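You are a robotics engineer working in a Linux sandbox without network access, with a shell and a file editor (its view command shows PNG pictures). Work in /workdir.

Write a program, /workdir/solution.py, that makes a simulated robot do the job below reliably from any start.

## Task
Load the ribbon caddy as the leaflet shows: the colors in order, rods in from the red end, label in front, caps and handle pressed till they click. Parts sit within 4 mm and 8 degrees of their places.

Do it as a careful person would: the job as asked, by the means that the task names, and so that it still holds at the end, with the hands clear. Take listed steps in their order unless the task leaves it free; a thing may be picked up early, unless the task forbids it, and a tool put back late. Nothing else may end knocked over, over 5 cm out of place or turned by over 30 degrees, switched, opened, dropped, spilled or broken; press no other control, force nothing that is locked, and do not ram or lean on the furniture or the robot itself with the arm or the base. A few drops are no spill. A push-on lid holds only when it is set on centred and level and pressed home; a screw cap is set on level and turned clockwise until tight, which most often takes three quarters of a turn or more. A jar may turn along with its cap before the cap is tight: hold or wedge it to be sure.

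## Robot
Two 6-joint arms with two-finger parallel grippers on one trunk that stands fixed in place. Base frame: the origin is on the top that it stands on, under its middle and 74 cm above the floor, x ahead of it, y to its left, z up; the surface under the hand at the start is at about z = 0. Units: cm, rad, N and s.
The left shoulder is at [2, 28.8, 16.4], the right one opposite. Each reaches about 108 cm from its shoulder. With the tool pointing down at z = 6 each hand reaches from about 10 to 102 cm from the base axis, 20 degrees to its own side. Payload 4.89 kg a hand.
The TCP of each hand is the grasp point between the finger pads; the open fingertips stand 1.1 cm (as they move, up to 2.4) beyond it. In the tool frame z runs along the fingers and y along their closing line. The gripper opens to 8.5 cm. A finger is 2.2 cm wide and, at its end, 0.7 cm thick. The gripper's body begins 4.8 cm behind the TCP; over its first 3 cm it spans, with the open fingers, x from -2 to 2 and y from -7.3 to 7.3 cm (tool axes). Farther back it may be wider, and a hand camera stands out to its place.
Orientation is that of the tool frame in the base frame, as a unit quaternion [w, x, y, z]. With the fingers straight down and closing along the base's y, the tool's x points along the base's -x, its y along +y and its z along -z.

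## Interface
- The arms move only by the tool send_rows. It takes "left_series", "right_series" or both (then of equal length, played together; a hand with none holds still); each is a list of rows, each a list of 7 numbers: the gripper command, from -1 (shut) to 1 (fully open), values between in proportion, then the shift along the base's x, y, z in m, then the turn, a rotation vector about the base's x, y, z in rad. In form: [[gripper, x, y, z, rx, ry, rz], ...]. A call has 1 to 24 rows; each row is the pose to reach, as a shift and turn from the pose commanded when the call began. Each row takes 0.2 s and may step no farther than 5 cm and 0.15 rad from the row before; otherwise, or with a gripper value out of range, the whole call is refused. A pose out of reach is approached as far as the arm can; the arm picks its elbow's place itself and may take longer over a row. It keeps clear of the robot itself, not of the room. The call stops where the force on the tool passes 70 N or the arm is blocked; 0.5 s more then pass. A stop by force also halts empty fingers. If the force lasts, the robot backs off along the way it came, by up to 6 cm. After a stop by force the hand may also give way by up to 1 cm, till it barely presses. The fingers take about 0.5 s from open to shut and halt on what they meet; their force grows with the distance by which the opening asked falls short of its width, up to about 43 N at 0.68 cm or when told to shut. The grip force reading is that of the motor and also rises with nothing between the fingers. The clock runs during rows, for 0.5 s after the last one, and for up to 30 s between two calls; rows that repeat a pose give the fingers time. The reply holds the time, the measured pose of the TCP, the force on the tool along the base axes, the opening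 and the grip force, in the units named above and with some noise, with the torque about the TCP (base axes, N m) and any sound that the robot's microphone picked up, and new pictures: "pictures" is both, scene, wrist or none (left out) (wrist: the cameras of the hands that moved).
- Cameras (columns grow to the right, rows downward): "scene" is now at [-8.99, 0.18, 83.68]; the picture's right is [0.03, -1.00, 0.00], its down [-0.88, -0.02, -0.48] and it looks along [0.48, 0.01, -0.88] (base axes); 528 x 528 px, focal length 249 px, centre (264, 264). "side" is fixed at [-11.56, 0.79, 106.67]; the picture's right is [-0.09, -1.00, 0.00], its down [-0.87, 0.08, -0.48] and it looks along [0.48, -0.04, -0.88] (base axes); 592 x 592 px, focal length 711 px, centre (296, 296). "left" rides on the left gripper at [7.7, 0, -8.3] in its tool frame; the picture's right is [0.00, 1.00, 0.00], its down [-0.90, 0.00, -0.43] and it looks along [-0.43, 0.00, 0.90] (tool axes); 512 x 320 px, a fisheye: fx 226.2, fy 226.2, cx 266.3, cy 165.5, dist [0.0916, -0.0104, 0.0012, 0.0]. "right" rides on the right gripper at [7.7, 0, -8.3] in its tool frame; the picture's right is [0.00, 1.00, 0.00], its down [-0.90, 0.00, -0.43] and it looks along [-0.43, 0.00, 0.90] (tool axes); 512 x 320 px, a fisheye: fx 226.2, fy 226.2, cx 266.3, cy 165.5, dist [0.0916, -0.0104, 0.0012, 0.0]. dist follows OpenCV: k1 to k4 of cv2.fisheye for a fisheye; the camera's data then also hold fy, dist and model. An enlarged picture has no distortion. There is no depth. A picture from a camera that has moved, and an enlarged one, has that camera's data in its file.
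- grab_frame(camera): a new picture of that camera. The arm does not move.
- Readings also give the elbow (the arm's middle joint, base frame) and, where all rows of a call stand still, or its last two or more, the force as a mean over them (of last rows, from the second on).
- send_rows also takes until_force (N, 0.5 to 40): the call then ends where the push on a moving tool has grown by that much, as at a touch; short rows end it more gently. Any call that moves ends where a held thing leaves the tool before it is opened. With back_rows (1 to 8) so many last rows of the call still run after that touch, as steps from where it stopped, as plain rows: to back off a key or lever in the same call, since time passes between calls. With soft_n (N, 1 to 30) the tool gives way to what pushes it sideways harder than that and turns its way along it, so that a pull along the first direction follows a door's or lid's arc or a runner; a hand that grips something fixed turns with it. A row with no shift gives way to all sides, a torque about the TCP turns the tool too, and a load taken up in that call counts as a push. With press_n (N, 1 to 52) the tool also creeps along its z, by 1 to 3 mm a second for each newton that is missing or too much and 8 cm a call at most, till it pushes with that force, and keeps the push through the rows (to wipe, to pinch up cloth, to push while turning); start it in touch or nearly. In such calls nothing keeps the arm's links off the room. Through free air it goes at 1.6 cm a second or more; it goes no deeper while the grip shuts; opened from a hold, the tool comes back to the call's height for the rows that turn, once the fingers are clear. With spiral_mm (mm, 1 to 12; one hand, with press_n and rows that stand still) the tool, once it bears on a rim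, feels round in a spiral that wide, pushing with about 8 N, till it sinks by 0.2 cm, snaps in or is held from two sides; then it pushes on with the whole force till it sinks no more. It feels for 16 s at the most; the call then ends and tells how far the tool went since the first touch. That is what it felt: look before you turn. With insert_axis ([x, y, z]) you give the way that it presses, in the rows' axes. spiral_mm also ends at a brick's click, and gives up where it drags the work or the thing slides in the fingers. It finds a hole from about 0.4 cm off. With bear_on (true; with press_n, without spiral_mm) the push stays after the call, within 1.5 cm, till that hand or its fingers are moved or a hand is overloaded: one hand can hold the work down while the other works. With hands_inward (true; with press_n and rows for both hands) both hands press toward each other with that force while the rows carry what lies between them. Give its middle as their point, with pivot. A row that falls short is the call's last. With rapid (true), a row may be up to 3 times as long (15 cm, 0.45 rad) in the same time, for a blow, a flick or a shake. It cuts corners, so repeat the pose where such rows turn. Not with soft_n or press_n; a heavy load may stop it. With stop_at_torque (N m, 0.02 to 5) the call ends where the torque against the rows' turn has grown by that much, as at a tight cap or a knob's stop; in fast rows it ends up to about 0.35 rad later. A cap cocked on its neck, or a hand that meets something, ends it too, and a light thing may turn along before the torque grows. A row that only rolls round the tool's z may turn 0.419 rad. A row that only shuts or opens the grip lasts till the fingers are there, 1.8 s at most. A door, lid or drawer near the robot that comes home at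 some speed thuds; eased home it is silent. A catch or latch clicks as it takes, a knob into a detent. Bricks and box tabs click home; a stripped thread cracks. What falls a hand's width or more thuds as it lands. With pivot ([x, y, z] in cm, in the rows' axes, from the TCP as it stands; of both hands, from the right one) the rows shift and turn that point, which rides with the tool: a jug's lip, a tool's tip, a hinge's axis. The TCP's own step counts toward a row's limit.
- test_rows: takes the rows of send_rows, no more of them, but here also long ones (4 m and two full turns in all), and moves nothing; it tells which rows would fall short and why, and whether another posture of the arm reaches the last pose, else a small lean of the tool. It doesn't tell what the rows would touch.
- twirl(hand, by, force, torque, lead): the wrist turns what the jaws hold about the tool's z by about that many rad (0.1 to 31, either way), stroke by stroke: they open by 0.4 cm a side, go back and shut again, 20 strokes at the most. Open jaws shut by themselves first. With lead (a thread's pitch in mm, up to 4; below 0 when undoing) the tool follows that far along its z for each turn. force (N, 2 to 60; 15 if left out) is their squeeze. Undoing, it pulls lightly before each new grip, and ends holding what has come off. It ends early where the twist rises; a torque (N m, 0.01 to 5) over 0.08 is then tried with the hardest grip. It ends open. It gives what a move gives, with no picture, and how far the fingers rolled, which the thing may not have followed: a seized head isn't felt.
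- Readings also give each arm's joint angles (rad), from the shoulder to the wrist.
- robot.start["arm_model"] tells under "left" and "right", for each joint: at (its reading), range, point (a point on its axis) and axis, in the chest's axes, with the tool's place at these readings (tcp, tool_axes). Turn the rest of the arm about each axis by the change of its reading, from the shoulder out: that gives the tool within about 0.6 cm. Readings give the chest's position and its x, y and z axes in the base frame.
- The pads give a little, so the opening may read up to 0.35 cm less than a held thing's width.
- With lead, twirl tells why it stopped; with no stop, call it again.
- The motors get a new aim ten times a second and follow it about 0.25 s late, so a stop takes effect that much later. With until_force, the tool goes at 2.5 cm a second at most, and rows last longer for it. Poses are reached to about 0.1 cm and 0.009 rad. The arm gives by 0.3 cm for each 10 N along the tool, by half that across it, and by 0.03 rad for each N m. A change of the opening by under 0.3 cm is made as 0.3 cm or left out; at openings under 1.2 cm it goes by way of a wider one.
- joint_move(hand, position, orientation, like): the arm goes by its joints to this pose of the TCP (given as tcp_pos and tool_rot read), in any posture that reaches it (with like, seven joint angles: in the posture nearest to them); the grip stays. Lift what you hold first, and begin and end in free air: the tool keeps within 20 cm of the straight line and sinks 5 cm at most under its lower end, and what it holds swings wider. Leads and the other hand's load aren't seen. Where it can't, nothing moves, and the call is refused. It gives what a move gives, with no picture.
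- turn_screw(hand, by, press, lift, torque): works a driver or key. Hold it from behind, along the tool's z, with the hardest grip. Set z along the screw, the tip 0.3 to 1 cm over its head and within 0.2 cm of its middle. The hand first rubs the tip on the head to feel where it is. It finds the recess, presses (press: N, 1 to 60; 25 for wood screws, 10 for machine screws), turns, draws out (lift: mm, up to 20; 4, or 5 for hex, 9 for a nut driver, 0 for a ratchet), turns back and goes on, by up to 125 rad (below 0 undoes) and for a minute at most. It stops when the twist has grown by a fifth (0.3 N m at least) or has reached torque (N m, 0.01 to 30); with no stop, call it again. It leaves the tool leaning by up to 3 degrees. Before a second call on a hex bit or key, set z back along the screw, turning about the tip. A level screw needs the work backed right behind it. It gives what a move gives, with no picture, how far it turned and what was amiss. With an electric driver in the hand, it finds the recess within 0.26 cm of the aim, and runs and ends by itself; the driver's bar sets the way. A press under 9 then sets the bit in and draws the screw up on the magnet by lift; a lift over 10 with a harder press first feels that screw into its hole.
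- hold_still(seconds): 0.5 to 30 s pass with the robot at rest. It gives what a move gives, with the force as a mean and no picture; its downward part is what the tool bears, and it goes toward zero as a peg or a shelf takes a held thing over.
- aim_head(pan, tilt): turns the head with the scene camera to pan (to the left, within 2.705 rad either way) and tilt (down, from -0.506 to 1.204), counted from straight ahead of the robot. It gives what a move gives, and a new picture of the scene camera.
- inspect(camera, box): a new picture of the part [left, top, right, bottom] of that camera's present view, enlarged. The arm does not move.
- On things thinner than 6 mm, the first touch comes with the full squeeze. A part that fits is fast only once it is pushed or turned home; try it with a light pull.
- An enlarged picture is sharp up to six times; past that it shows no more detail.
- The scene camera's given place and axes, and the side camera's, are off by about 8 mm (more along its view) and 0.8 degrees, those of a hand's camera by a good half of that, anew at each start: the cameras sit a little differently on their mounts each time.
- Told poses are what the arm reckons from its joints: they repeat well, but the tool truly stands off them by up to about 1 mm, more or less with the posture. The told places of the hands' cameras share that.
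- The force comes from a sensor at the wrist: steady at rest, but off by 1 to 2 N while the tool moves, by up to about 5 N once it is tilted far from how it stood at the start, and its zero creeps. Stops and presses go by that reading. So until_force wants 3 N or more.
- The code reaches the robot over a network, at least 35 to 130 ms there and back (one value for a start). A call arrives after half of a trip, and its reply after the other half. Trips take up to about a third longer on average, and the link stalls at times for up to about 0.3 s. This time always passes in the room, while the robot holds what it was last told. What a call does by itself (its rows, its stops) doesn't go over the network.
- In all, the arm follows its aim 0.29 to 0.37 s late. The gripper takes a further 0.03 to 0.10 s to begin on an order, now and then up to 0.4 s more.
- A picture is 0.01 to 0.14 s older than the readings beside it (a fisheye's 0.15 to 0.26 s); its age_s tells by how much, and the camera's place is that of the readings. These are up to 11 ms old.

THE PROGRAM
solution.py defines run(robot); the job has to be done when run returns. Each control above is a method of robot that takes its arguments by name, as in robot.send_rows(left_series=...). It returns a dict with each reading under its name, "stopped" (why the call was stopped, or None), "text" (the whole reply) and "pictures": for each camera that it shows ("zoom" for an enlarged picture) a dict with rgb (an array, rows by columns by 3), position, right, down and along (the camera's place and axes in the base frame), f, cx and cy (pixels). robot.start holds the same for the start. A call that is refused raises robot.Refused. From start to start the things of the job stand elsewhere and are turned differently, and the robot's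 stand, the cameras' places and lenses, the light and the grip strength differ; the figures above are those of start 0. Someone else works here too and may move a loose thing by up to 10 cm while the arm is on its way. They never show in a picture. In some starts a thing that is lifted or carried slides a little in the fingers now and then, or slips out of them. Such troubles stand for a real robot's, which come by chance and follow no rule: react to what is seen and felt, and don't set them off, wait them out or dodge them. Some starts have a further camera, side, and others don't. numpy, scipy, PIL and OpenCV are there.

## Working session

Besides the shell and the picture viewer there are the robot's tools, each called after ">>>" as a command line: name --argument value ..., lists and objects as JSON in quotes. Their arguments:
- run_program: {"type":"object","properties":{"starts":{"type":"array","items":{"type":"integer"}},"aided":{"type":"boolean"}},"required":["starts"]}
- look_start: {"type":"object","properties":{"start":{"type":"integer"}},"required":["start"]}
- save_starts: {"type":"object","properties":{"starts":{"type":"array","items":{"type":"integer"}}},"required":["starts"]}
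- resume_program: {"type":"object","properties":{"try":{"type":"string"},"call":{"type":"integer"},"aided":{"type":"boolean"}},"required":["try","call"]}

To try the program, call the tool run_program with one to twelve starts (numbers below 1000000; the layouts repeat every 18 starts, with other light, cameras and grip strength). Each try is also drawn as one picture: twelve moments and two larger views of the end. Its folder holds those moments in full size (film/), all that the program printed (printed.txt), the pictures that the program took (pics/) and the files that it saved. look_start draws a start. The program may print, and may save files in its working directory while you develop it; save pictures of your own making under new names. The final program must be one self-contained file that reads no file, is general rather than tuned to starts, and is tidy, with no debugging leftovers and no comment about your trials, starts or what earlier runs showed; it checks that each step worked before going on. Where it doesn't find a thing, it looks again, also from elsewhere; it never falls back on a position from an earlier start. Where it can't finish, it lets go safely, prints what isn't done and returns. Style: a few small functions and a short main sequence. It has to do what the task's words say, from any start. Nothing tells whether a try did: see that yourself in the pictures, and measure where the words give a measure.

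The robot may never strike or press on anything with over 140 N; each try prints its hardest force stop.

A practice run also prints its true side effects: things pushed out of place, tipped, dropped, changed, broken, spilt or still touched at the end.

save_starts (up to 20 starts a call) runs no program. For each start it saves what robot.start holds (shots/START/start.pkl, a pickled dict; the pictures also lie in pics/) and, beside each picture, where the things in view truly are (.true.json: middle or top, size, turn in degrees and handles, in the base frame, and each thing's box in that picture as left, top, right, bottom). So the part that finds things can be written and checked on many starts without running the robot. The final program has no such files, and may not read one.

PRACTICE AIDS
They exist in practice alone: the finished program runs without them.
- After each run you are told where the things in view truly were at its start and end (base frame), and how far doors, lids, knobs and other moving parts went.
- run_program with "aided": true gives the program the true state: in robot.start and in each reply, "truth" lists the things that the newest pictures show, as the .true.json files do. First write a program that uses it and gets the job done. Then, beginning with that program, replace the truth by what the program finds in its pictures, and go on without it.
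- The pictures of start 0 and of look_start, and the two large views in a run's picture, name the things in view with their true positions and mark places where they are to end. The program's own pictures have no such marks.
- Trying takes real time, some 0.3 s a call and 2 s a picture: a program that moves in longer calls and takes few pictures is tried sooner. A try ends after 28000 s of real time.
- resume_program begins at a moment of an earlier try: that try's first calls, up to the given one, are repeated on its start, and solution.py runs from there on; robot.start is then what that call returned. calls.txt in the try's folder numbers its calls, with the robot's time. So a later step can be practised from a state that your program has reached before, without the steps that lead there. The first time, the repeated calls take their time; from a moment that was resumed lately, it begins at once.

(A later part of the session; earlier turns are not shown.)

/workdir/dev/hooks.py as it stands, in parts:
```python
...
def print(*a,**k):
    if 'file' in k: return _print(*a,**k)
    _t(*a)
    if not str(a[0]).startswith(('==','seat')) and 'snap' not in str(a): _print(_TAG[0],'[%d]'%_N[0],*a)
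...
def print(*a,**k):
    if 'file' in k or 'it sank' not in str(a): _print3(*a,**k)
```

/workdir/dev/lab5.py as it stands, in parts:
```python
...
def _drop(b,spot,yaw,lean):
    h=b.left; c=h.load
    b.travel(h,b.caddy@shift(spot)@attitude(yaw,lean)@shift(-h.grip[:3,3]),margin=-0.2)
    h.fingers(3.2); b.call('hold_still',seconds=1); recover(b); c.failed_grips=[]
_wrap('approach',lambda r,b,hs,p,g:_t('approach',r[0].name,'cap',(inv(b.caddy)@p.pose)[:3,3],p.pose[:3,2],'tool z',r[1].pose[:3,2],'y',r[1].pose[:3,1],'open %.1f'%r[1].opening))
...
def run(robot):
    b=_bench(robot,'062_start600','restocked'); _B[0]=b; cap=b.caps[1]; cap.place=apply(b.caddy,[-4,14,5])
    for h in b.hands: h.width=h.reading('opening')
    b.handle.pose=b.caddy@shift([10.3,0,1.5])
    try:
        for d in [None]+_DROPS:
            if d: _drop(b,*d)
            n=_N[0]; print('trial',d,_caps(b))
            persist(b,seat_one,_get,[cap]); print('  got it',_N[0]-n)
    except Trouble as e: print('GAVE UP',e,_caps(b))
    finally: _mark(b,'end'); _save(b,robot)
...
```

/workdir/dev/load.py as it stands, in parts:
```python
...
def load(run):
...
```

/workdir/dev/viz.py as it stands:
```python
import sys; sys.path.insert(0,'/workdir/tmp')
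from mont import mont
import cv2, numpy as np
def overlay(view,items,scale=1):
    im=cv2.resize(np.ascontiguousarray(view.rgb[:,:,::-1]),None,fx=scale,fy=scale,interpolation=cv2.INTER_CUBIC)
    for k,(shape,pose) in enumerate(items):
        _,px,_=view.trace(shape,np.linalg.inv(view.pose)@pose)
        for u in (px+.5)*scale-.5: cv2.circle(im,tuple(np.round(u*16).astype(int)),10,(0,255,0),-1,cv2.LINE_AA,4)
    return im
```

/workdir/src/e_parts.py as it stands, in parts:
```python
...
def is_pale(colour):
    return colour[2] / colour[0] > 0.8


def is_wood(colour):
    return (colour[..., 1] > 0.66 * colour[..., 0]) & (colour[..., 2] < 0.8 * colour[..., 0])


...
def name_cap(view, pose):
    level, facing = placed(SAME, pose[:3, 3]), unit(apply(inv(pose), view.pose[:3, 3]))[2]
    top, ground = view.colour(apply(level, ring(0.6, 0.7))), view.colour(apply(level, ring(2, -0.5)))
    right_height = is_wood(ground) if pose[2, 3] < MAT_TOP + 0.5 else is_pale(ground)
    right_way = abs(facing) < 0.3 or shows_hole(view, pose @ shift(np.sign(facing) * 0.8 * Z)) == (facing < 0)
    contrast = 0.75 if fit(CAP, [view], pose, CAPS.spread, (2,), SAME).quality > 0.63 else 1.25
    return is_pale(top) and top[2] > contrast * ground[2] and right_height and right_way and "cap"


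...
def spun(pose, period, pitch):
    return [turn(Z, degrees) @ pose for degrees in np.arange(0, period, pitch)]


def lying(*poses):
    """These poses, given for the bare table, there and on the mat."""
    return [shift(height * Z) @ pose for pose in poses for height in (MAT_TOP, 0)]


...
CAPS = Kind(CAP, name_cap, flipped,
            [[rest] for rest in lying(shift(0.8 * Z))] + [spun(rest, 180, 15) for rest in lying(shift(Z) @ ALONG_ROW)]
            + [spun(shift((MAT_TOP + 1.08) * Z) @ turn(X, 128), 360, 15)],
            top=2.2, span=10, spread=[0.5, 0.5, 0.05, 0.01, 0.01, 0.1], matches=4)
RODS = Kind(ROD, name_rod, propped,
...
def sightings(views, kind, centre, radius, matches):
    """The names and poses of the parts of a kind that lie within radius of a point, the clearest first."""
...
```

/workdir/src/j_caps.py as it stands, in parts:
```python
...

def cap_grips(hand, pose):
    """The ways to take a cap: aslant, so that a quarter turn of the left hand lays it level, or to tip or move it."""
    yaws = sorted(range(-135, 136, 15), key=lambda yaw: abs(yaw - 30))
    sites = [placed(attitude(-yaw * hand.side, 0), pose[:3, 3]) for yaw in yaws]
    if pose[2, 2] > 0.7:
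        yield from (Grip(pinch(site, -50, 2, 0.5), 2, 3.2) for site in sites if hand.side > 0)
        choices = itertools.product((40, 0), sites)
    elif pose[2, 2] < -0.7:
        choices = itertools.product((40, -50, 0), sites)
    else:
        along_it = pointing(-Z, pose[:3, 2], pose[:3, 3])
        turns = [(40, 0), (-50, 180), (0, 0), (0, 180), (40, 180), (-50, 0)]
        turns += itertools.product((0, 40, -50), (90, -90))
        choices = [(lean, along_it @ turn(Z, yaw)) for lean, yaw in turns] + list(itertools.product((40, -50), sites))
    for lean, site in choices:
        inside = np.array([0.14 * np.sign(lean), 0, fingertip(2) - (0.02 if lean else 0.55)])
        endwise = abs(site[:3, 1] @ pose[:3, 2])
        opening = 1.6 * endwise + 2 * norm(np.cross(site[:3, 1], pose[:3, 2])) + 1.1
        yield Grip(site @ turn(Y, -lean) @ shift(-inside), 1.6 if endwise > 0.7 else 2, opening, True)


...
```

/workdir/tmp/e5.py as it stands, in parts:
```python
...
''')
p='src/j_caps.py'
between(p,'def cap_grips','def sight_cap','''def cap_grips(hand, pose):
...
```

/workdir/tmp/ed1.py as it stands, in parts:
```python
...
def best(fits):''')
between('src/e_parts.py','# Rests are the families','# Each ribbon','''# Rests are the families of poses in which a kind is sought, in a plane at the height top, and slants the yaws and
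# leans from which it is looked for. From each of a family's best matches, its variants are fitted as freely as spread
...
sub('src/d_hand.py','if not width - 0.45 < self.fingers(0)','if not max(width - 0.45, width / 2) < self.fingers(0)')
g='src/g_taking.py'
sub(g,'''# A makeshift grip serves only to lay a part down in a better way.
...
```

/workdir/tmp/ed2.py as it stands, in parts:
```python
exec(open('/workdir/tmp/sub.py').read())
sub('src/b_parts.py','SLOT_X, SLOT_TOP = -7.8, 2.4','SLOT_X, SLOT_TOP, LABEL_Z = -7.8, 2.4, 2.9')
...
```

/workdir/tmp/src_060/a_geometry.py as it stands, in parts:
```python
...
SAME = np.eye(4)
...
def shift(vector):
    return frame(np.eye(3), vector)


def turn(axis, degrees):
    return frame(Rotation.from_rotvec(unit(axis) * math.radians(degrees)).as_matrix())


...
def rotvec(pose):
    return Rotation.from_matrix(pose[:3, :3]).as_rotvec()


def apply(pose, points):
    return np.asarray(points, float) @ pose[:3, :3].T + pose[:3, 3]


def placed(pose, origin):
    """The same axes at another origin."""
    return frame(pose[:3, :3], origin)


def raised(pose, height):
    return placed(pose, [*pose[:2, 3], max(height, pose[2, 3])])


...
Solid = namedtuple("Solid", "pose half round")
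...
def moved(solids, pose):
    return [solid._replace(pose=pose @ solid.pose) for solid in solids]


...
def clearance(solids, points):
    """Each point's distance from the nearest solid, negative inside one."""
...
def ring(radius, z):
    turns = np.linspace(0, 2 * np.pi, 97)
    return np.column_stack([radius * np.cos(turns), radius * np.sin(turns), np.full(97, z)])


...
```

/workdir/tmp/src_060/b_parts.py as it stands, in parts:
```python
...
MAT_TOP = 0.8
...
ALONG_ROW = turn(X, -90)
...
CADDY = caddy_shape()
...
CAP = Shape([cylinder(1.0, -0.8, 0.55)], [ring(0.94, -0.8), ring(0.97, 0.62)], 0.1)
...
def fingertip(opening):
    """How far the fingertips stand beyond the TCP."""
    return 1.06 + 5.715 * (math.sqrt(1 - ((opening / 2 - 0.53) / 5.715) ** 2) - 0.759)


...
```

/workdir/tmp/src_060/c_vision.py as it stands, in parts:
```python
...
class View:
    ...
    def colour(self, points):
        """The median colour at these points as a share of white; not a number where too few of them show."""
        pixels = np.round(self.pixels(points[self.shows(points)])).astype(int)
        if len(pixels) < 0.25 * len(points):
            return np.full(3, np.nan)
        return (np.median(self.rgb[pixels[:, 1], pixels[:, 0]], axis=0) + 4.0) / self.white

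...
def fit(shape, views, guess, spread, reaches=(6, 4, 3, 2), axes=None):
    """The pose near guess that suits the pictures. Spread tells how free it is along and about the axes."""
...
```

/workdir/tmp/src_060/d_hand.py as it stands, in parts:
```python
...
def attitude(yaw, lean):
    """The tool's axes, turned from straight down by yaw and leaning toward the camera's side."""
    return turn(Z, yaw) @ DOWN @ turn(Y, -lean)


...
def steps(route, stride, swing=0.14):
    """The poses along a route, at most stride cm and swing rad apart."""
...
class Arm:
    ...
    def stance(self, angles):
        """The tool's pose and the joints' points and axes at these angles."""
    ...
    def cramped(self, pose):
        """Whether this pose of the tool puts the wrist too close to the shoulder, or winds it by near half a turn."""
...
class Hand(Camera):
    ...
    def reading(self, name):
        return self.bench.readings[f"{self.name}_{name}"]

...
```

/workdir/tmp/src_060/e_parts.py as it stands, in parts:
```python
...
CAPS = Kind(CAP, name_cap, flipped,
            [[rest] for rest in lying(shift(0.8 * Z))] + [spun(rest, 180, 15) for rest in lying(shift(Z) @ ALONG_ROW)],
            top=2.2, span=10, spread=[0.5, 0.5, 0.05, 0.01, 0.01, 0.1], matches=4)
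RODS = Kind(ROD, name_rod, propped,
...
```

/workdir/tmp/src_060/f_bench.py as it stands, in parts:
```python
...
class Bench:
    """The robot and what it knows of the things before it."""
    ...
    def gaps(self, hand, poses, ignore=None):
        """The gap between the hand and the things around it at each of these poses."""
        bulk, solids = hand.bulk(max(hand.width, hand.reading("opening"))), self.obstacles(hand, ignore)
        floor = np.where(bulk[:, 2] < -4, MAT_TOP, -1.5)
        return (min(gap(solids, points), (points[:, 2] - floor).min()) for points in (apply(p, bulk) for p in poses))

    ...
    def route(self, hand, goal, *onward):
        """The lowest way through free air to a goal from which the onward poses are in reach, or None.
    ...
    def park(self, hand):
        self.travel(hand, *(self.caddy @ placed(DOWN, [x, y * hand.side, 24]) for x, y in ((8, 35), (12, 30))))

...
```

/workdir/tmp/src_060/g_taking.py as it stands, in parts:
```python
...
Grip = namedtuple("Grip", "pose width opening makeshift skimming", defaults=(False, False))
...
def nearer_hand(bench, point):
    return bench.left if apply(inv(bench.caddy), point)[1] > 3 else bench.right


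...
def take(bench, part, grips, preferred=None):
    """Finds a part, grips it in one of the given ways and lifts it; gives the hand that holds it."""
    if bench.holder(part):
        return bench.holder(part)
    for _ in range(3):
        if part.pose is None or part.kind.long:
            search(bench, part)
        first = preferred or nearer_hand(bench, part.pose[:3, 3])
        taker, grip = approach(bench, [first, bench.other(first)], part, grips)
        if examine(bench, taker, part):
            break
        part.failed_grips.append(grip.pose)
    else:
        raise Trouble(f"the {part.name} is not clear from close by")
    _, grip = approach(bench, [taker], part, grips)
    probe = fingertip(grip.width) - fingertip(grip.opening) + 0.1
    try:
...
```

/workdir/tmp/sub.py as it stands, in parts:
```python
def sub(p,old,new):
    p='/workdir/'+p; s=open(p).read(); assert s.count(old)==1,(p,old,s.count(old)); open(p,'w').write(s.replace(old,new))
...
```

```bash
cd /workdir && export OMP_NUM_THREADS=1 OPENBLAS_NUM_THREADS=1 && cp tmp/src_060/e_parts.py tmp/src_060/j_caps.py src/ && python3 - <<'E'
exec(open('/workdir/tmp/sub.py').read())
sub('src/e_parts.py','''            [[rest] for rest in lying(shift(0.8 * Z))] + [spun(rest, 180, 15) for rest in lying(shift(Z) @ ALONG_ROW)],
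''','''            [[rest] for rest in lying(shift(0.8 * Z))] + [spun(rest, 180, 15) for rest in lying(shift(Z) @ ALONG_ROW)]
            + [[pose for tilt in (128, 135) for pose in spun(shift((MAT_TOP + 1.08) * Z) @ turn(X, tilt), 360, 15)]],
''')
sub('src/e_parts.py','''    right_height = is_wood(ground) if pose[2, 3] < MAT_TOP + 0.5 else is_pale(ground)
''','''    if facing < -0.3:
        top = np.fmax(top, view.colour(apply(pose, ring(0.7, -0.8))))
    right_height = is_wood(ground) if pose[2, 3] < MAT_TOP + 0.5 else is_pale(ground)
''')
sub('src/j_caps.py','''def cap_grips(hand, pose):
''','''def wall_grips(hand, pose):
    """The ways to draw a cap off the caddy's side: the fingers close along it and reach down to the mat."""
    for lean, yaw in itertools.product((30, -30, 50, -50), (90, -90, 0)):
        sine, cosine = math.sin(math.radians(abs(lean))), math.cos(math.radians(lean))
        site = placed(hand.caddy @ attitude(yaw, 0), [*pose[:2, 3], MAT_TOP + 0.1 + 1.1 * sine])
        tip = site @ shift(np.sign(lean) * (1.1 * cosine - 0.7) * X) @ turn(Y, -lean)
        yield Grip(tip @ shift(-fingertip(2) * Z), 1.85, 3.3, True)


def cap_grips(hand, pose):
''')
sub('src/j_caps.py','''    yaws = sorted(range(-135, 136, 15), key=lambda yaw: abs(yaw - 30))
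''','''    if clearance(moved(CADDY.solids, hand.caddy), pose[:3, 3]) < 2:
        yield from wall_grips(hand, pose)
    yaws = sorted(range(-135, 136, 15), key=lambda yaw: abs(yaw - 30))
''')
E
cat > tmp/c6.py <<'E'
exec(open('/workdir/dev/load.py').read())
for run in ('062_start600','064_start600'):
  L=load(run)
  for d in L['views']:
    if d['tag'] not in('regard','examine') or (d['tag']=='regard' and abs(d['point'][2]-4)<.5): continue
    s=sightings([d['view']],CAPS,d['point'],*((12,4) if d['tag']=='regard' else (1.7,1)))
    print(d['call'],d['tag'],[(p[:3,3].round(1).tolist(),p[:3,2].round(2).tolist()) for n,p in s])
# rooms
L=load('062_start600'); S=L['states']['restocked']
class R:
    start=L['start']; Refused=KeyError
b=Bench(R()); b.caddy=S['caddy']; b.fixtures=[Solid(*x) for x in S['fixtures']]
for p,(a,c,d) in zip(b.parts,S['parts']): p.pose,p.place,p.seated=a,c,d
h=b.left; h.caddy=b.caddy
for spot in ([-5.8,10.95,1.85],[-3.8,10.85,1.6],[-2,10.7,1.8],[0,10.85,1.6],[2,10.85,1.6],[3.8,10.85,1.6],[-8.2,6,1.6],[-9.4,0,1.6]):
    pose=b.caddy@shift(spot); out=[]
    for g in wall_grips(h,pose):
        h.width=g.opening
        r=min(b.gaps(h,steps([g.pose@shift(-7*Z),g.pose],2)))
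        if r>-.3: out.append('%.2f %s'%(r,g.pose[:3,2].round(1)))
    print(spot,out)
E
python3 tmp/c6.py
```

```text
46 regard [([28.6, 23.2, 1.9], [-0.31, -0.64, -0.7])]
49 regard [([28.6, 23.3, 1.9], [-0.33, -0.63, -0.7])]
52 regard [([28.6, 23.3, 1.9], [-0.29, -0.65, -0.7])]
58 regard [([28.6, 23.3, 1.9], [-0.33, -0.63, -0.7])]
61 examine [([28.6, 23.3, 2.0], [-0.36, -0.71, -0.61])]
83 regard [([28.1, 22.8, 1.9], [-0.09, -0.69, -0.71])]
86 regard [([28.2, 22.9, 1.9], [-0.08, -0.7, -0.71])]
89 regard []
104 regard [([28.2, 22.8, 1.9], [-0.09, -0.7, -0.71])]
107 regard [([28.2, 22.9, 1.9], [-0.08, -0.7, -0.71])]
110 regard []
125 regard [([28.1, 22.8, 1.9], [-0.09, -0.7, -0.71])]
128 examine [([28.2, 23.0, 2.0], [-0.11, -0.71, -0.7])]
150 regard [([28.1, 22.8, 1.9], [-0.11, -0.69, -0.72])]
153 regard [([28.1, 22.8, 1.9], [-0.2, -0.67, -0.71])]
156 examine [([28.1, 22.9, 1.9], [-0.14, -0.69, -0.71])]
159 regard [([28.1, 22.8, 1.9], [-0.11, -0.69, -0.71])]
162 examine []
165 regard [([28.1, 22.8, 1.9], [-0.11, -0.69, -0.71])]
[-5.8, 10.95, 1.85] ['1.08 [ 0.  -0.5 -0.9]', '0.03 [ 0.5  0.  -0.9]', '1.08 [ 0.  -0.5 -0.9]', '1.44 [ 0.  -0.8 -0.6]']
[-3.8, 10.85, 1.6] ['0.98 [ 0.  -0.5 -0.9]', '0.98 [ 0.  -0.5 -0.9]', '1.34 [ 0.  -0.8 -0.6]']
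[-2, 10.7, 1.8] ['-0.17 [ 0.  -0.5 -0.9]', '-0.17 [ 0.  -0.5 -0.9]', '0.16 [ 0.  -0.8 -0.6]']
[0, 10.85, 1.6] ['-0.06 [ 0.  -0.5 -0.9]', '-0.06 [ 0.  -0.5 -0.9]', '0.27 [ 0.  -0.8 -0.6]']
[2, 10.85, 1.6] ['0.84 [ 0.  -0.5 -0.9]', '0.84 [ 0.  -0.5 -0.9]', '1.19 [ 0.  -0.8 -0.6]']
[3.8, 10.85, 1.6] ['0.98 [ 0.  -0.5 -0.9]', '0.98 [ 0.  -0.5 -0.9]', '1.34 [ 0.  -0.8 -0.6]']
[-8.2, 6, 1.6] ['0.55 [ 0.5  0.  -0.9]']
[-9.4, 0, 1.6] ['0.85 [ 0.5  0.  -0.9]']
```

```bash
cd /workdir && sed -i 's/elif pose\[2, 2\] < -0.7:/elif pose[2, 2] < -0.85:/' src/j_caps.py && sed -i 's/    b.handle.pose=b.caddy@shift(\[10.3,0,1.5\])/&; b.park(b.right)/' dev/lab5.py && ./build.sh dev/lab5.py
```

```text
(no output)
```

>>> resume_program --try "060_start600" --call 549 --aided true

```text
start 600: the program ran to its end; ended at 1119 s after 94 calls; force stops 0; side effects: none; picture: runs/065_start600/film.png
truly, at the start (base frame, cm): purple satin reel middle [31.5, -8.6, 1.7], turned 94.0 degrees; blue satin reel middle [31.2, 31.5, 1.7], turned 147.0 degrees; green satin reel middle [17.2, -15.3, 1.4], turned 79.0 degrees; yellow satin reel middle [42.0, 28.8, 1.7], turned -90.0 degrees; black satin reel middle [42.7, -6.7, 1.7], turned -109.0 degrees; white satin reel middle [31.0, 41.1, 1.7], turned 65.0 degrees; pink satin reel middle [46.0, -15.1, 1.7], turned 169.0 degrees; red satin reel middle [41.6, 37.2, 1.7], turned -143.0 degrees; orange satin reel middle [31.4, -20.1, 1.6], turned 93.0 degrees; brown satin reel middle [19.9, 41.8, 1.7], turned -176.0 degrees; red headed rod middle [23.6, 12.1, 2.4], turned -180.0 degrees; red headed rod middle [20.0, 12.1, 2.4], turned -180.0 degrees; caddy label middle [23.0, -5.2, 2.8], turned -90.0 degrees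; white rod cap middle [24.5, 28.5, 1.6], turned 57.0 degrees; white rod cap middle [24.7, 33.3, 1.6], turned -150.0 degrees; caddy handle middle [44.7, 12.3, 1.5], turned -90.0 degrees
truly, at the end (base frame, cm): purple satin reel middle [38.2, 18.9, 4.6], turned -180.0 degrees; blue satin reel middle [38.2, 15.6, 4.6], turned -180.0 degrees; green satin reel middle [38.2, 12.3, 4.6], turned -180.0 degrees; yellow satin reel middle [38.2, 9.0, 4.6], turned -180.0 degrees; black satin reel middle [38.2, 5.7, 4.6], turned -180.0 degrees; white satin reel middle [30.6, 18.9, 4.6], turned 0.0 degrees; pink satin reel middle [30.6, 15.6, 4.6], turned -180.0 degrees; red satin reel middle [30.6, 12.3, 4.6], turned -180.0 degrees; orange satin reel middle [30.6, 9.0, 4.6], turned -180.0 degrees; brown satin reel middle [30.6, 5.7, 4.6], turned 0.0 degrees; red headed rod middle [30.6, 12.0, 4.5], turned -180.0 degrees; red headed rod middle [38.2, 12.1, 4.5], turned -180.0 degrees; caddy label middle [23.0, -5.2, 2.8], turned -90.0 degrees; white rod cap middle [28.6, 23.3, 1.9], turned -17.0 degrees; white rod cap middle [38.2, 23.1, 4.5], turned -180.0 degrees; caddy handle middle [44.7, 12.3, 1.5], turned -90.0 degrees
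 [45] trial None [([-5.8, 11.0, 1.8], 128, -17.0)]
cap [51] Trying again: there is no free way to grip the cap.
cap [66] Trying again: there is no free way to grip the cap.
cap [81] Trying again: there is no free way to grip the cap.
cap [96] Trying again: there is no free way to grip the cap.
cap [111] Trying again: there is no free way to grip the cap.
cap [126] Trying again: there is no free way to grip the cap.
cap [136] GAVE UP a step failed six times [([-5.8, 11.0, 1.8], 128, -17.0)]
```

```bash
cd /workdir; export OMP_NUM_THREADS=1 OPENBLAS_NUM_THREADS=1 && cat > tmp/c7.py <<'E'
exec(open('/workdir/dev/load.py').read())
L=load('065_start600'); S=L['states']['end']
print(len(L['tests']),[t['text'][:300] for t in L['tests'][:2]])
class R:
    start=L['start']; Refused=KeyError
    def test_rows(s,**k): return dict(text='')
b=Bench(R()); b.caddy=S['caddy']; b.fixtures=[Solid(*x) for x in S['fixtures']]
for p,(a,c,d) in zip(b.parts,S['parts']): p.pose,p.place,p.seated=a,c,d
d=[d for d in L['views'] if d['call']==51][0]
for h in b.hands:
    h.caddy=b.caddy; T=d['tools'][h.name]
    q=np.array(h.reading('joint angles'))
    for pose in steps([h.pose,T],2):
        for _ in range(8):
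            tool,points,axes=h.arm.stance(q); miss=np.r_[(pose-tool)[:3,3]/30,rotvec(pose@inv(tool))]
            q=q+np.linalg.lstsq(np.hstack([np.cross(axes,tool[:3,3]-points)/30,axes]).T,miss,rcond=.02)[0]
    b.readings[h.name+'_joint angles']=q; b.readings[h.name+'_tcp_pos']=T[:3,3]; b.readings[h.name+'_tool_rot']=np.roll(Rotation.from_matrix(T[:3,:3]).as_quat(),1); b.readings[h.name+'_opening']=d['openings'][h.name]
    print(h.name,T[:3,3],d['openings'][h.name])
pose=sightings([d['view']],CAPS,d['point'],12,4)[0][1]; print(inv(b.caddy)@pose)
h=b.left; cap=b.caps[1]; cap.pose=pose
for g in cap_grips(h,pose):
    h.width=g.opening; before=g.pose@shift(-7*Z)
    r=min(b.gaps(h,steps([before,g.pose],2),cap))
    if r>-.6:
        on=[g.pose,raised(g.pose,12),placed(g.pose,h.hub)]
        print('%.2f'%r,g.pose[:3,2].round(2),'cam',g.pose[:3,0].round(1),'cramped',[h.arm.cramped(p) for p in [before]+on],'route',b.route(h,before) is not None,b.route(h,before,*on) is not None)
E
python3 tmp/c7.py
```

```text
0 []
left [30.95 26.33 24.92] 3.0
right [ 42.52 -22.73  24.1 ] 0.0
[[ 0.901 -0.304 -0.308 -5.788]
 [-0.433 -0.632 -0.643 10.963]
 [ 0.001  0.713 -0.701  1.83 ]
 [ 0.     0.     0.     1.   ]]
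0.46 [ 0.   -0.5  -0.87] cam [-0.   0.9 -0.5] cramped [np.False_, np.True_, np.False_, np.False_] route True False
-0.49 [ 0.5   0.   -0.87] cam [-0.9 -0.  -0.5] cramped [np.True_, np.True_, np.True_, np.False_] route False False
0.46 [ 0.   -0.5  -0.87] cam [ 0.  -0.9  0.5] cramped [np.False_, np.True_, np.False_, np.False_] route True False
-0.59 [-0.5  -0.   -0.87] cam [-0.9 -0.   0.5] cramped [np.False_, np.False_, np.False_, np.False_] route True True
0.48 [ 0.   -0.77 -0.64] cam [ 0.  -0.6  0.8] cramped [np.False_, np.True_, np.False_, np.False_] route True False
-0.49 [ 0.  0. -1.] cam [-0.4 -0.9  0. ] cramped [np.False_, np.False_, np.False_, np.False_] route True True
-0.49 [ 0.  0. -1.] cam [0.4 0.9 0. ] cramped [np.False_, np.False_, np.False_, np.False_] route True True
-0.47 [-0.28 -0.58 -0.77] cam [ 0.3  0.7 -0.6] cramped [np.False_, np.False_, np.False_, np.False_] route True True
-0.46 [-0.33 -0.69 -0.64] cam [-0.3 -0.6  0.8] cramped [np.False_, np.False_, np.False_, np.False_] route True True
-0.46 [ 0.  0. -1.] cam [-0.9  0.4  0. ] cramped [np.False_, np.False_, np.False_, np.False_] route True True
-0.46 [ 0.  0. -1.] cam [ 0.9 -0.4  0. ] cramped [np.False_, np.False_, np.False_, np.False_] route True False
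-0.46 [ 0.58 -0.28 -0.77] cam [-0.7  0.3 -0.6] cramped [True, True, True, np.False_] route False False
-0.43 [ 0.69 -0.33 -0.64] cam [ 0.6 -0.3  0.8] cramped [True, True, True, np.True_] route False False
```

```bash
cd /workdir && export OMP_NUM_THREADS=1 OPENBLAS_NUM_THREADS=1 && sed -n '1,/^h=b.left; cap/p' tmp/c7.py > tmp/c8.py && cat >> tmp/c8.py <<'E'
def wg(hand,pose):
    for lean, yaw, skew in itertools.product((20,30, -30,40,-40, 50, -50), (90, -90),(0,-5,5,-10,10)):
        sine, cosine = math.sin(math.radians(abs(lean))), math.cos(math.radians(lean))
        site = placed(hand.caddy @ attitude(yaw+skew, 0), [*pose[:2, 3], MAT_TOP + 0.1 + 1.1 * sine])
        tip = site @ shift(np.sign(lean) * (1.1 * cosine - 0.7) * X) @ turn(Y, -lean)
        yield (lean,yaw,skew),Grip(tip @ shift(-fingertip(2) * Z), 1.85, 3.3, True)
for k,g in wg(h,pose):
    h.width=g.opening; before=g.pose@shift(-7*Z)
    r=min(b.gaps(h,steps([before,g.pose],2),cap))
    if r>-.3:
        on=[g.pose,raised(g.pose,12),placed(g.pose,h.hub)]
        print(k,'%.2f'%r,g.pose[:3,2].round(2),'cramped',[int(h.arm.cramped(p)) for p in [before]+on],[int(b.right.arm.cramped(p)) for p in [before]+on],'route',b.route(h,before,*on) is not None)
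E
python3 tmp/c8.py | tail -32
```

```text
 [ 0.001  0.713 -0.701  1.83 ]
 [ 0.     0.     0.     1.   ]]
(20, -90, 0) 0.44 [ 0.   -0.34 -0.94] cramped [0, 1, 0, 0] [0, 0, 0, 0] route False
(20, -90, -5) 0.24 [-0.03 -0.34 -0.94] cramped [0, 0, 0, 0] [0, 0, 0, 0] route True
(20, -90, 5) 0.35 [ 0.03 -0.34 -0.94] cramped [0, 1, 0, 0] [0, 0, 0, 0] route False
(20, -90, -10) 0.05 [-0.06 -0.34 -0.94] cramped [0, 0, 0, 0] [0, 0, 0, 0] route True
(20, -90, 10) 0.19 [ 0.06 -0.34 -0.94] cramped [0, 1, 0, 0] [0, 0, 0, 0] route False
(30, -90, 0) 0.46 [ 0.   -0.5  -0.87] cramped [0, 1, 0, 0] [0, 0, 0, 0] route False
(30, -90, -5) 0.26 [-0.04 -0.5  -0.87] cramped [0, 1, 0, 0] [0, 0, 0, 0] route False
(30, -90, 5) 0.36 [ 0.04 -0.5  -0.87] cramped [0, 1, 0, 0] [0, 0, 0, 0] route False
(30, -90, -10) 0.06 [-0.09 -0.49 -0.87] cramped [0, 0, 0, 0] [0, 0, 0, 0] route True
(30, -90, 10) 0.21 [ 0.09 -0.49 -0.87] cramped [0, 1, 0, 0] [0, 0, 0, 0] route False
(-30, 90, 0) 0.46 [ 0.   -0.5  -0.87] cramped [0, 1, 0, 0] [0, 0, 0, 0] route False
(-30, 90, -5) 0.26 [-0.04 -0.5  -0.87] cramped [0, 1, 0, 0] [0, 0, 0, 0] route False
(-30, 90, 5) 0.36 [ 0.04 -0.5  -0.87] cramped [0, 1, 0, 0] [0, 0, 0, 0] route False
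(-30, 90, -10) 0.06 [-0.09 -0.49 -0.87] cramped [0, 0, 0, 0] [0, 0, 0, 0] route True
(-30, 90, 10) 0.21 [ 0.09 -0.49 -0.87] cramped [0, 1, 0, 0] [0, 0, 0, 0] route False
(40, -90, 0) 0.47 [ 0.   -0.64 -0.77] cramped [0, 1, 0, 0] [0, 0, 0, 0] route False
(40, -90, -5) 0.27 [-0.05 -0.64 -0.77] cramped [0, 1, 0, 0] [0, 0, 0, 0] route False
(40, -90, 5) 0.37 [ 0.06 -0.64 -0.77] cramped [0, 1, 0, 0] [0, 0, 0, 0] route False
(40, -90, -10) 0.07 [-0.11 -0.63 -0.77] cramped [0, 0, 0, 0] [0, 0, 0, 0] route True
(40, -90, 10) 0.22 [ 0.11 -0.63 -0.77] cramped [0, 1, 0, 0] [0, 0, 0, 0] route False
(-40, 90, 0) 0.47 [ 0.   -0.64 -0.77] cramped [0, 1, 0, 0] [0, 0, 0, 0] route False
(-40, 90, -5) 0.27 [-0.05 -0.64 -0.77] cramped [0, 1, 0, 0] [0, 0, 0, 0] route False
(-40, 90, 5) 0.37 [ 0.06 -0.64 -0.77] cramped [0, 1, 0, 0] [0, 0, 0, 0] route False
(-40, 90, -10) 0.07 [-0.11 -0.63 -0.77] cramped [0, 0, 0, 0] [0, 0, 0, 0] route True
(-40, 90, 10) 0.22 [ 0.11 -0.63 -0.77] cramped [0, 1, 0, 0] [0, 0, 0, 0] route False
(-50, 90, 0) 0.48 [ 0.   -0.77 -0.64] cramped [0, 1, 0, 0] [0, 0, 0, 0] route False
(-50, 90, -5) 0.28 [-0.07 -0.76 -0.64] cramped [0, 1, 0, 0] [0, 0, 0, 0] route False
(-50, 90, 5) 0.38 [ 0.07 -0.76 -0.64] cramped [0, 1, 0, 0] [0, 0, 0, 0] route False
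(-50, 90, -10) 0.08 [-0.13 -0.75 -0.64] cramped [0, 0, 0, 0] [0, 0, 0, 0] route True
(-50, 90, 10) 0.23 [ 0.13 -0.75 -0.64] cramped [1, 1, 0, 0] [0, 0, 0, 0] route False
```

```bash
cd /workdir && python3 - <<'E'
exec(open('/workdir/tmp/sub.py').read())
sub('src/j_caps.py','''    for lean, yaw in itertools.product((30, -30, 50, -50), (90, -90, 0)):
''','''    for skew, lean, yaw in itertools.product((0, -6, 6), (30, -30, 20, -20, 50, -50), (90, -90, 0)):
''')
sub('src/j_caps.py','''attitude(yaw, 0), [*pose[:2, 3], MAT_TOP''','''attitude(yaw + skew, 0), [*pose[:2, 3], MAT_TOP''')
sub('src/g_taking.py','''        first = preferred or nearer_hand(bench, part.pose[:3, 3])
''','''        for hand in bench.hands if part.tries > 2 else ():  # Then neither hand is in the other's way.
            bench.park(hand)
        first = preferred or nearer_hand(bench, part.pose[:3, 3])
''')
E
sed -i 's/c.failed_grips=\[\]/c.failed_grips=[]; c.tries=1/' dev/lab5.py && ./build.sh dev/lab5.py
```

```text
(no output)
```

>>> resume_program --try "060_start600" --call 549 --aided true

```text
start 600: the program ran to its end; ended at 1999 s after 827 calls; force stops 0; side effects: none; picture: runs/066_start600/film.png
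truly, at the start (base frame, cm): purple satin reel middle [31.5, -8.6, 1.7], turned 94.0 degrees; blue satin reel middle [31.2, 31.5, 1.7], turned 147.0 degrees; green satin reel middle [17.2, -15.3, 1.4], turned 79.0 degrees; yellow satin reel middle [42.0, 28.8, 1.7], turned -90.0 degrees; black satin reel middle [42.7, -6.7, 1.7], turned -109.0 degrees; white satin reel middle [31.0, 41.1, 1.7], turned 65.0 degrees; pink satin reel middle [46.0, -15.1, 1.7], turned 169.0 degrees; red satin reel middle [41.6, 37.2, 1.7], turned -143.0 degrees; orange satin reel middle [31.4, -20.1, 1.6], turned 93.0 degrees; brown satin reel middle [19.9, 41.8, 1.7], turned -176.0 degrees; red headed rod middle [23.6, 12.1, 2.4], turned -180.0 degrees; red headed rod middle [20.0, 12.1, 2.4], turned -180.0 degrees; caddy label middle [23.0, -5.2, 2.8], turned -90.0 degrees; white rod cap middle [24.5, 28.5, 1.6], turned 57.0 degrees; white rod cap middle [24.7, 33.3, 1.6], turned -150.0 degrees; caddy handle middle [44.7, 12.3, 1.5], turned -90.0 degrees
truly, at the end (base frame, cm): purple satin reel middle [38.5, 18.9, 4.6], turned 179.0 degrees; blue satin reel middle [38.5, 15.6, 4.6], turned 179.0 degrees; green satin reel middle [38.4, 12.3, 4.6], turned 179.0 degrees; yellow satin reel middle [38.4, 9.0, 4.6], turned 179.0 degrees; black satin reel middle [38.3, 5.7, 4.6], turned 179.0 degrees; white satin reel middle [30.9, 19.0, 4.6], turned -1.0 degrees; pink satin reel middle [30.9, 15.7, 4.6], turned 179.0 degrees; red satin reel middle [30.8, 12.4, 4.6], turned 179.0 degrees; orange satin reel middle [30.8, 9.1, 4.6], turned 179.0 degrees; brown satin reel middle [30.7, 5.8, 4.6], turned -1.0 degrees; red headed rod middle [30.8, 11.8, 4.5], turned -1.0 degrees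; red headed rod middle [38.3, 12.1, 4.5], turned 179.0 degrees; caddy label middle [23.0, -5.2, 2.8], turned -90.0 degrees; white rod cap middle [26.2, 22.6, 1.8], turned -169.0 degrees; white rod cap middle [38.5, 23.1, 4.5], turned 179.0 degrees; caddy handle middle [44.7, 12.3, 1.5], turned -90.0 degrees
 [45] trial None [([-5.8, 11.0, 1.8], 128, -17.0)]
cap [79]   [79] stopped stopped in row 17 (left hand): the held thing left the tool; the commanded pose is now the measured one
cap [81] Trying again: the left hand was stopped: stopped in row 17 (left hand): the held thing left the tool; the commanded pose is now the measured one.
cap [173]   got it 129
cap [189] trial ([-3.8, 13, 6.5], -90, 45) [([-3.1, 11.5, 1.5], 0, 167.0)]
cap [204]   got it 16
cap [221] trial ([-6, 11.5, 4], -90, 20) [([-8.8, 12.7, 1.7], 90, 151.0)]
cap [253]   got it 33
cap [269] trial ([0, 11.4, 3.5], -90, 45) [([-0.7, 11.1, 1.7], 90, 0.0)]
cap [356]   got it 88
cap [372] trial ([-9, 9, 6], -60, 0) [([-8.5, 10.1, 1.7], 90, -169.0)]
cap [384] Trying again: there is no free way to grip the cap.
cap [479] Trying again: there is no free way to grip the cap.
cap [574] Trying again: there is no free way to grip the cap.
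cap [669] Trying again: there is no free way to grip the cap.
cap [764] Trying again: there is no free way to grip the cap.
cap [859] Trying again: there is no free way to grip the cap.
cap [869] GAVE UP a step failed six times [([-8.5, 10.1, 1.7], 90, -169.0)]
```

```bash
cd /workdir; grep -n "approach\|Trying\|trial" runs/066_start600/trace.txt | cut -c1-170 | head -50; export OMP_NUM_THREADS=1 OPENBLAS_NUM_THREADS=1; python3 - <<'E'
import pickle,collections,re
L=pickle.load(open('/workdir/runs/066_start600/log.pkl','rb'))
print(len(L['tests']),collections.Counter((t['hand'],re.sub(r'[-\d.]+','#',t['text'])[:260]) for t in L['tests']).most_common(6))
print([(d['call'],d['tag']) for d in L['views'] if 370<d['call']<490])
E
```

```text
1:[45] trial None [([-5.8, 11.0, 1.8], 128, -17.0)]
4:[53] approach left cap [-5.8  10.93  1.83] [-0.31 -0.64 -0.7 ] tool z [-0.04 -0.34 -0.94] y [ 0.99 -0.1  -0.  ] open 3.3
5:[56] approach left cap [-5.8  11.01  1.93] [-0.37 -0.7  -0.61] tool z [-0.04 -0.34 -0.94] y [ 0.99 -0.1  -0.  ] open 3.3
9:[70] approach left cap [ 9.04 19.02  1.74] [ 0.3   0.73 -0.61] tool z [ 0.  0. -1.] y [ 0.92 -0.39  0.  ] open 3.1
10:[73] approach left cap [ 8.88 19.35  1.64] [ 0.  0. -1.] tool z [ 0.32 -0.56 -0.77] y [0.87 0.5  0.  ] open 3.1
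15:[81] Trying again: the left hand was stopped: stopped in row 17 (left hand): the held thing left the tool; the commanded pose is now the measured one.
18:[98] approach left cap [ 9.14 23.95  1.55] [ 0.01 -0.   -1.  ] tool z [ 0.32 -0.56 -0.77] y [0.87 0.5  0.  ] open 3.1
19:[104] approach left cap [ 9.14 23.95  1.55] [ 0.01  0.   -1.  ] tool z [ 0.   -0.64 -0.77] y [1. 0. 0.] open 3.1
20:[110] approach left cap [ 9.17 23.94  1.56] [ 0.  0. -1.] tool z [-0.    0.77 -0.64] y [1. 0. 0.] open 3.1
21:[113] approach left cap [ 9.14 23.93  1.59] [-0.   -0.01 -1.  ] tool z [-0.    0.77 -0.64] y [1. 0. 0.] open 3.1
25:[126] approach left cap [ 9.   23.91  1.8 ] [ 0.01 -1.    0.01] tool z [-0.    0.77 -0.64] y [1.   0.01 0.  ] open 3.1
26:[132] approach left cap [ 9.02 24.03  1.75] [0.03 1.   0.01] tool z [-0.02 -0.77 -0.64] y [-1.    0.03  0.  ] open 3.1
27:[135] approach left cap [ 9.06 23.9   1.75] [-0.03 -1.    0.01] tool z [ 0.  0. -1.] y [-1.    0.03  0.  ] open 3.1
31:[149] approach left cap [ 9.01 24.1   1.7 ] [0. 1. 0.] tool z [-0.   -0.77 -0.64] y [-1.  0.  0.] open 3.1
32:[152] approach left cap [ 8.95 24.31  1.75] [-0.03  1.   -0.  ] tool z [ 0.02 -0.77 -0.64] y [-1.   -0.03  0.  ] open 3.1
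36:[166] approach left cap [ 8.97 24.09  1.74] [-0. -0.  1.] tool z [-0.    0.77 -0.64] y [1. 0. 0.] open 3.2
37:[169] approach left cap [ 8.95 23.98  1.53] [0. 0. 1.] tool z [-0.    0.77 -0.64] y [1. 0. 0.] open 3.2
43:[189] trial ([-3.8, 13, 6.5], -90, 45) [([-3.1, 11.5, 1.5], 0, 167.0)]
46:[197] approach left cap [-3.09 11.46  1.54] [-0.  0.  1.] tool z [-0.   -0.77 -0.64] y [-1.  0.  0.] open 3.2
47:[200] approach left cap [-3.05 11.46  1.58] [ 0. -0.  1.] tool z [-0.   -0.77 -0.64] y [-1.  0.  0.] open 3.2
53:[221] trial ([-6, 11.5, 4], -90, 20) [([-8.8, 12.7, 1.7], 90, 151.0)]
56:[229] approach left cap [-8.94 12.58  1.75] [-0.48 -0.88 -0.  ] tool z [-0.31 -0.56 -0.77] y [ 0.88 -0.48  0.  ] open 3.1
57:[232] approach left cap [-8.91 12.68  1.7 ] [ 0.49  0.87 -0.  ] tool z [-0.31 -0.56 -0.77] y [ 0.87 -0.49  0.  ] open 3.1
61:[246] approach left cap [ 9.01 24.03  1.72] [ 0. -0.  1.] tool z [-0.    0.77 -0.64] y [1. 0. 0.] open 3.2
62:[249] approach left cap [ 8.92 24.01  1.53] [ 0. -0.  1.] tool z [-0.    0.77 -0.64] y [1. 0. 0.] open 3.2
68:[269] trial ([0, 11.4, 3.5], -90, 45) [([-0.7, 11.1, 1.7], 90, 0.0)]
71:[277] approach left cap [-0.76 10.89  1.76] [-0.02 -1.    0.01] tool z [-0.   -0.77 -0.64] y [-1.  0.  0.] open 3.3
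72:[281] approach left cap [-0.7  11.16  1.76] [-0.    1.    0.01] tool z [-0.   -0.5  -0.87] y [ 1. -0. -0.] open 3.3
76:[294] approach left cap [ 9.11 24.15  1.72] [-0.    1.    0.01] tool z [ 0.   -0.64 -0.77] y [1. 0. 0.] open 3.1
77:[300] approach left cap [ 9.04 23.83  1.75] [-0.01 -1.    0.01] tool z [ 0.01  0.77 -0.64] y [ 1.   -0.01  0.  ] open 3.1
78:[303] approach left cap [ 9.06 23.86  1.76] [ 0.   -1.    0.03] tool z [-0.    0.77 -0.64] y [1. 0. 0.] open 3.1
82:[316] approach left cap [ 9.05 24.02  1.82] [0.   0.02 1.  ] tool z [-0.    0.77 -0.64] y [1. 0. 0.] open 3.2
83:[319] approach left cap [ 8.97 23.95  1.6 ] [-0.   -0.01 -1.  ] tool z [ 0.32 -0.56 -0.77] y [0.87 0.5  0.  ] open 3.1
87:[332] approach left cap [ 9.07 24.05  1.7 ] [0. 1. 0.] tool z [-0.   -0.77 -0.64] y [-1.  0.  0.] open 3.1
88:[335] approach left cap [ 9.08 24.2   1.73] [ 0.01  1.   -0.01] tool z [-0.   -0.77 -0.64] y [-1.    0.01  0.  ] open 3.1
92:[349] approach left cap [ 8.98 24.04  1.77] [-0.01 -0.02  1.  ] tool z [-0.    0.77 -0.64] y [1. 0. 0.] open 3.2
93:[352] approach left cap [ 8.89 23.98  1.53] [-0. -0.  1.] tool z [-0.    0.77 -0.64] y [1. 0. 0.] open 3.2
99:[372] trial ([-9, 9, 6], -60, 0) [([-8.5, 10.1, 1.7], 90, -169.0)]
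102:[380] approach left cap [-8.61 10.18  1.75] [-0.19  0.98  0.01] tool z [ 0.  0. -1.] y [-0.19  0.98  0.  ] open 2.7
103:[384] Trying again: there is no free way to grip the cap.
106:[438] approach left cap [-8.56 10.02  1.75] [ 0.22 -0.97 -0.  ] tool z [ 0.  0. -1.] y [-0.22  0.97  0.  ] open 2.7
107:[479] Trying again: there is no free way to grip the cap.
110:[533] approach left cap [-8.57 10.19  1.76] [-0.21  0.98  0.  ] tool z [ 0.  0. -1.] y [-0.21  0.98  0.  ] open 2.7
111:[574] Trying again: there is no free way to grip the cap.
114:[628] approach left cap [-8.6  10.18  1.76] [-0.2   0.98 -0.  ] tool z [ 0.  0. -1.] y [-0.2   0.98  0.  ] open 2.7
115:[669] Trying again: there is no free way to grip the cap.
118:[723] approach left cap [-8.62 10.19  1.76] [-0.2   0.98 -0.  ] tool z [ 0.  0. -1.] y [-0.2   0.98  0.  ] open 2.7
119:[764] Trying again: there is no free way to grip the cap.
122:[818] approach left cap [-8.62 10.18  1.76] [-0.2   0.98 -0.  ] tool z [ 0.  0. -1.] y [-0.2   0.98  0.  ] open 2.7
123:[859] Trying again: there is no free way to grip the cap.
330 [(('right', 'right hand would fall short: row #, #, #, #, # (row #: the arm would meet the other arm; short by # cm and # rad; another posture of the arm reaches the last pose)'), 206), (('right', 'right hand would fall short: row #, #, #, # (row #: the arm would meet the other arm; short by # cm and # rad; another posture of the arm reaches the last pose)'), 124)]
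[(372, '_caps'), (375, 'regard'), (378, 'regard'), (381, 'examine'), (384, 'regard'), (391, 'regard'), (396, 'regard'), (399, 'regard'), (439, 'examine'), (442, 'regard'), (486, 'regard')]
```

```bash
cd /workdir && export OMP_NUM_THREADS=1 OPENBLAS_NUM_THREADS=1 && sed -n '1,/^h=b.left; cap/p' tmp/c7.py > tmp/c9.py && cat >> tmp/c9.py <<'E'
import time
def wg(hand,pose):
    for reach, skew, lean, yaw in itertools.product((0.7,0.2),(0,-6,6),(30,-30,20,-20,50,-50,10,-10), (90, -90,0)):
        sine, cosine = math.sin(math.radians(abs(lean))), math.cos(math.radians(lean))
        site = placed(hand.caddy @ attitude(yaw+skew, 0), [*pose[:2, 3], MAT_TOP + 0.1 + 1.1 * sine])
        tip = site @ shift(np.sign(lean) * (1.1 * cosine - reach) * X) @ turn(Y, -lean)
        yield (reach,lean,yaw,skew),Grip(tip @ shift(-fingertip(2) * Z), 1.85, 3.3, True)
for spot in ([-8.55,10.1],[-8.3,8.5],[-8.2,6],[-7.2,10.9],[-6.5,10.7],[-4.5,10.85],[-2,10.7],[1,10.85],[6,10.85],[8.3,10],[-9.5,2]):
    pose=b.caddy@shift([*spot,1.75]); out=[]; t=time.time()
    for k,g in wg(h,pose):
        h.width=g.opening; before=g.pose@shift(-7*Z)
        if any(h.arm.cramped(p) for p in (before,g.pose,raised(g.pose,12))): continue
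        r=min(b.gaps(h,steps([before,g.pose],2),cap))
        if r>-.3: out.append((round(float(r),2),k))
    print(spot,'%.1fs'%(time.time()-t),len(out),sorted(out)[::-1][:3],'| old',sorted(o for o in out if o[1][0]==.7 and abs(o[1][1])>10)[::-1][:1])
E
python3 tmp/c9.py | tail -11
```

```text
[-8.55, 10.1] 1.7s 3 [(-0.08, (0.7, -10, 0, -6)), (-0.3, (0.2, 10, -90, -6)), (-0.3, (0.2, -10, 90, -6))] | old []
[-8.3, 8.5] 1.9s 2 [(0.02, (0.7, 10, 0, 6)), (-0.13, (0.7, 10, 0, 0))] | old []
[-8.2, 6] 2.2s 8 [(0.24, (0.2, 10, 0, -6)), (0.22, (0.2, 20, 0, 6)), (0.2, (0.2, 10, 0, 6))] | old [(0.09, (0.7, 20, 0, 6))]
[-7.2, 10.9] 1.9s 8 [(0.63, (0.2, 10, -90, 0)), (0.63, (0.2, -10, 90, 0)), (0.36, (0.2, 10, -90, -6))] | old []
[-6.5, 10.7] 2.0s 12 [(0.64, (0.2, 10, -90, 6)), (0.64, (0.2, -10, 90, 6)), (0.38, (0.2, 10, -90, 0))] | old []
[-4.5, 10.85] 2.5s 26 [(0.83, (0.2, 20, -90, 0)), (0.83, (0.2, -20, 90, 0)), (0.63, (0.2, -50, 90, -6))] | old [(0.33, (0.7, 20, -90, 0))]
[-2, 10.7] 3.0s 36 [(0.72, (0.2, -50, 90, 0)), (0.7, (0.2, 30, -90, 0)), (0.7, (0.2, -30, 90, 0))] | old [(0.22, (0.7, -50, 90, 0))]
[1, 10.85] 3.1s 26 [(0.54, (0.2, -50, 90, 6)), (0.36, (0.2, 30, -90, 6)), (0.36, (0.2, -30, 90, 6))] | old [(0.13, (0.7, -50, 90, 6))]
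[6, 10.85] 2.4s 26 [(0.48, (0.2, -50, 90, -6)), (0.29, (0.2, 30, -90, -6)), (0.29, (0.2, -30, 90, -6))] | old [(0.11, (0.7, -50, 90, -6))]
[8.3, 10] 2.0s 23 [(0.19, (0.2, -50, 90, -6)), (0.02, (0.2, -50, 90, 0)), (-0.01, (0.2, 30, -90, 0))] | old [(-0.26, (0.7, -20, 0, -6))]
[-9.5, 2] 1.8s 17 [(0.95, (0.2, 30, 0, 0)), (0.93, (0.2, 20, 0, 0)), (0.92, (0.2, 10, 0, 0))] | old [(0.45, (0.7, 30, 0, 0))]
```

```bash
cd /workdir && export OMP_NUM_THREADS=1 OPENBLAS_NUM_THREADS=1 && python3 - <<'E'
exec(open('/workdir/tmp/sub.py').read())
sub('src/j_caps.py','(30, -30, 20, -20, 50, -50), (90','(30, -30, 20, -20, 50, -50, 10, -10), (90')
sub('src/j_caps.py','(1.1 * cosine - 0.7)','(1.1 * cosine - 0.6)')
E
cat > tmp/c10.py <<'E'
exec(open('/workdir/dev/load.py').read())
for run in sys.argv[1:]:
    L=load(run); S=L['states']['black reel']
    for d in L['views']:
        stock=d['tag']=='regard' and d['step']=='stock' and abs(apply(inv(S['caddy']),d['point'])[1])>5
        ex=d['tag']=='examine' and d['step'].startswith('cap')
        if not(stock or ex): continue
        for n,p in sightings([d['view']],CAPS,d['point'],*((12,4) if stock else (1.7,1))):
            q=fit(CAP,[d['view']],p,CAPS.spread,(2,),axes=SAME).quality
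            print(run[-3:],d['call'],d['tag'],'q %.2f up %.2f'%(q,p[2,2]),apply(inv(S['caddy']),p[:3,3]).round(1),flush=True)
E
timeout 400 python3 tmp/c10.py 059_start50{0,1,2,3,4,5,6,7,8,9} > tmp/c10.txt; wc -l tmp/c10.txt; awk '$5<0.7 || $7<0.95' tmp/c10.txt
```

```text
50 tmp/c10.txt
500 58 regard q 0.47 up -1.00 [ 14.3 -29.4   0.7]
500 61 regard q 0.48 up -1.00 [-10.5 -24.8   1.6]
500 439 examine q 0.61 up 1.00 [-11.6  14.9   1.5]
501 506 examine q 0.61 up 1.00 [-11.4  15.    1.5]
501 538 examine q 0.67 up 1.00 [-11.4  19.4   1.5]
502 518 examine q 0.67 up 1.00 [-10.1  20.7   1.5]
502 550 examine q 0.64 up 1.00 [-11.6  15.    1.5]
503 64 regard q 0.46 up -1.00 [ -1.6 -25.    0.7]
503 453 examine q 0.66 up 1.00 [-11.5  19.5   1.5]
503 484 examine q 0.65 up 1.00 [-11.6  15.    1.5]
504 447 examine q 0.67 up 1.00 [-11.5  15.1   1.6]
504 479 examine q 0.68 up 1.00 [-12.5  19.7   1.5]
505 55 regard q 0.49 up -0.71 [ 10.2 -14.8   1.7]
505 61 regard q 0.52 up -0.71 [ -9.6 -32.    1.7]
505 64 regard q 0.49 up -0.01 [ -3.1 -15.7   1.6]
505 450 examine q 0.65 up 1.00 [-11.5  19.5   1.4]
505 522 examine q 0.63 up 1.00 [-11.5  15.    1.5]
506 55 regard q 0.48 up -0.71 [  9.4 -16.4   1.7]
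506 514 examine q 0.67 up 1.00 [-11.5  19.4   1.5]
506 545 examine q 0.65 up 1.00 [-11.5  15.    1.5]
507 34 regard q 0.46 up -1.00 [-7.1 29.   0.7]
507 61 regard q 0.46 up -1.00 [ -4.1 -29.7   0.7]
507 591 examine q 0.61 up 1.00 [-11.5  15.1   1.5]
507 624 examine q 0.67 up 1.00 [-11.4  19.6   1.5]
508 499 examine q 0.66 up 1.00 [-11.5  15.    1.5]
508 531 examine q 0.68 up 1.00 [-13.1  21.    1.5]
509 61 regard q 0.51 up -1.00 [ -3.3 -31.3   0.7]
509 443 examine q 0.63 up 1.00 [-11.4  15.1   1.5]
509 482 examine q 0.67 up 1.00 [-6.  22.2  1.5]
```

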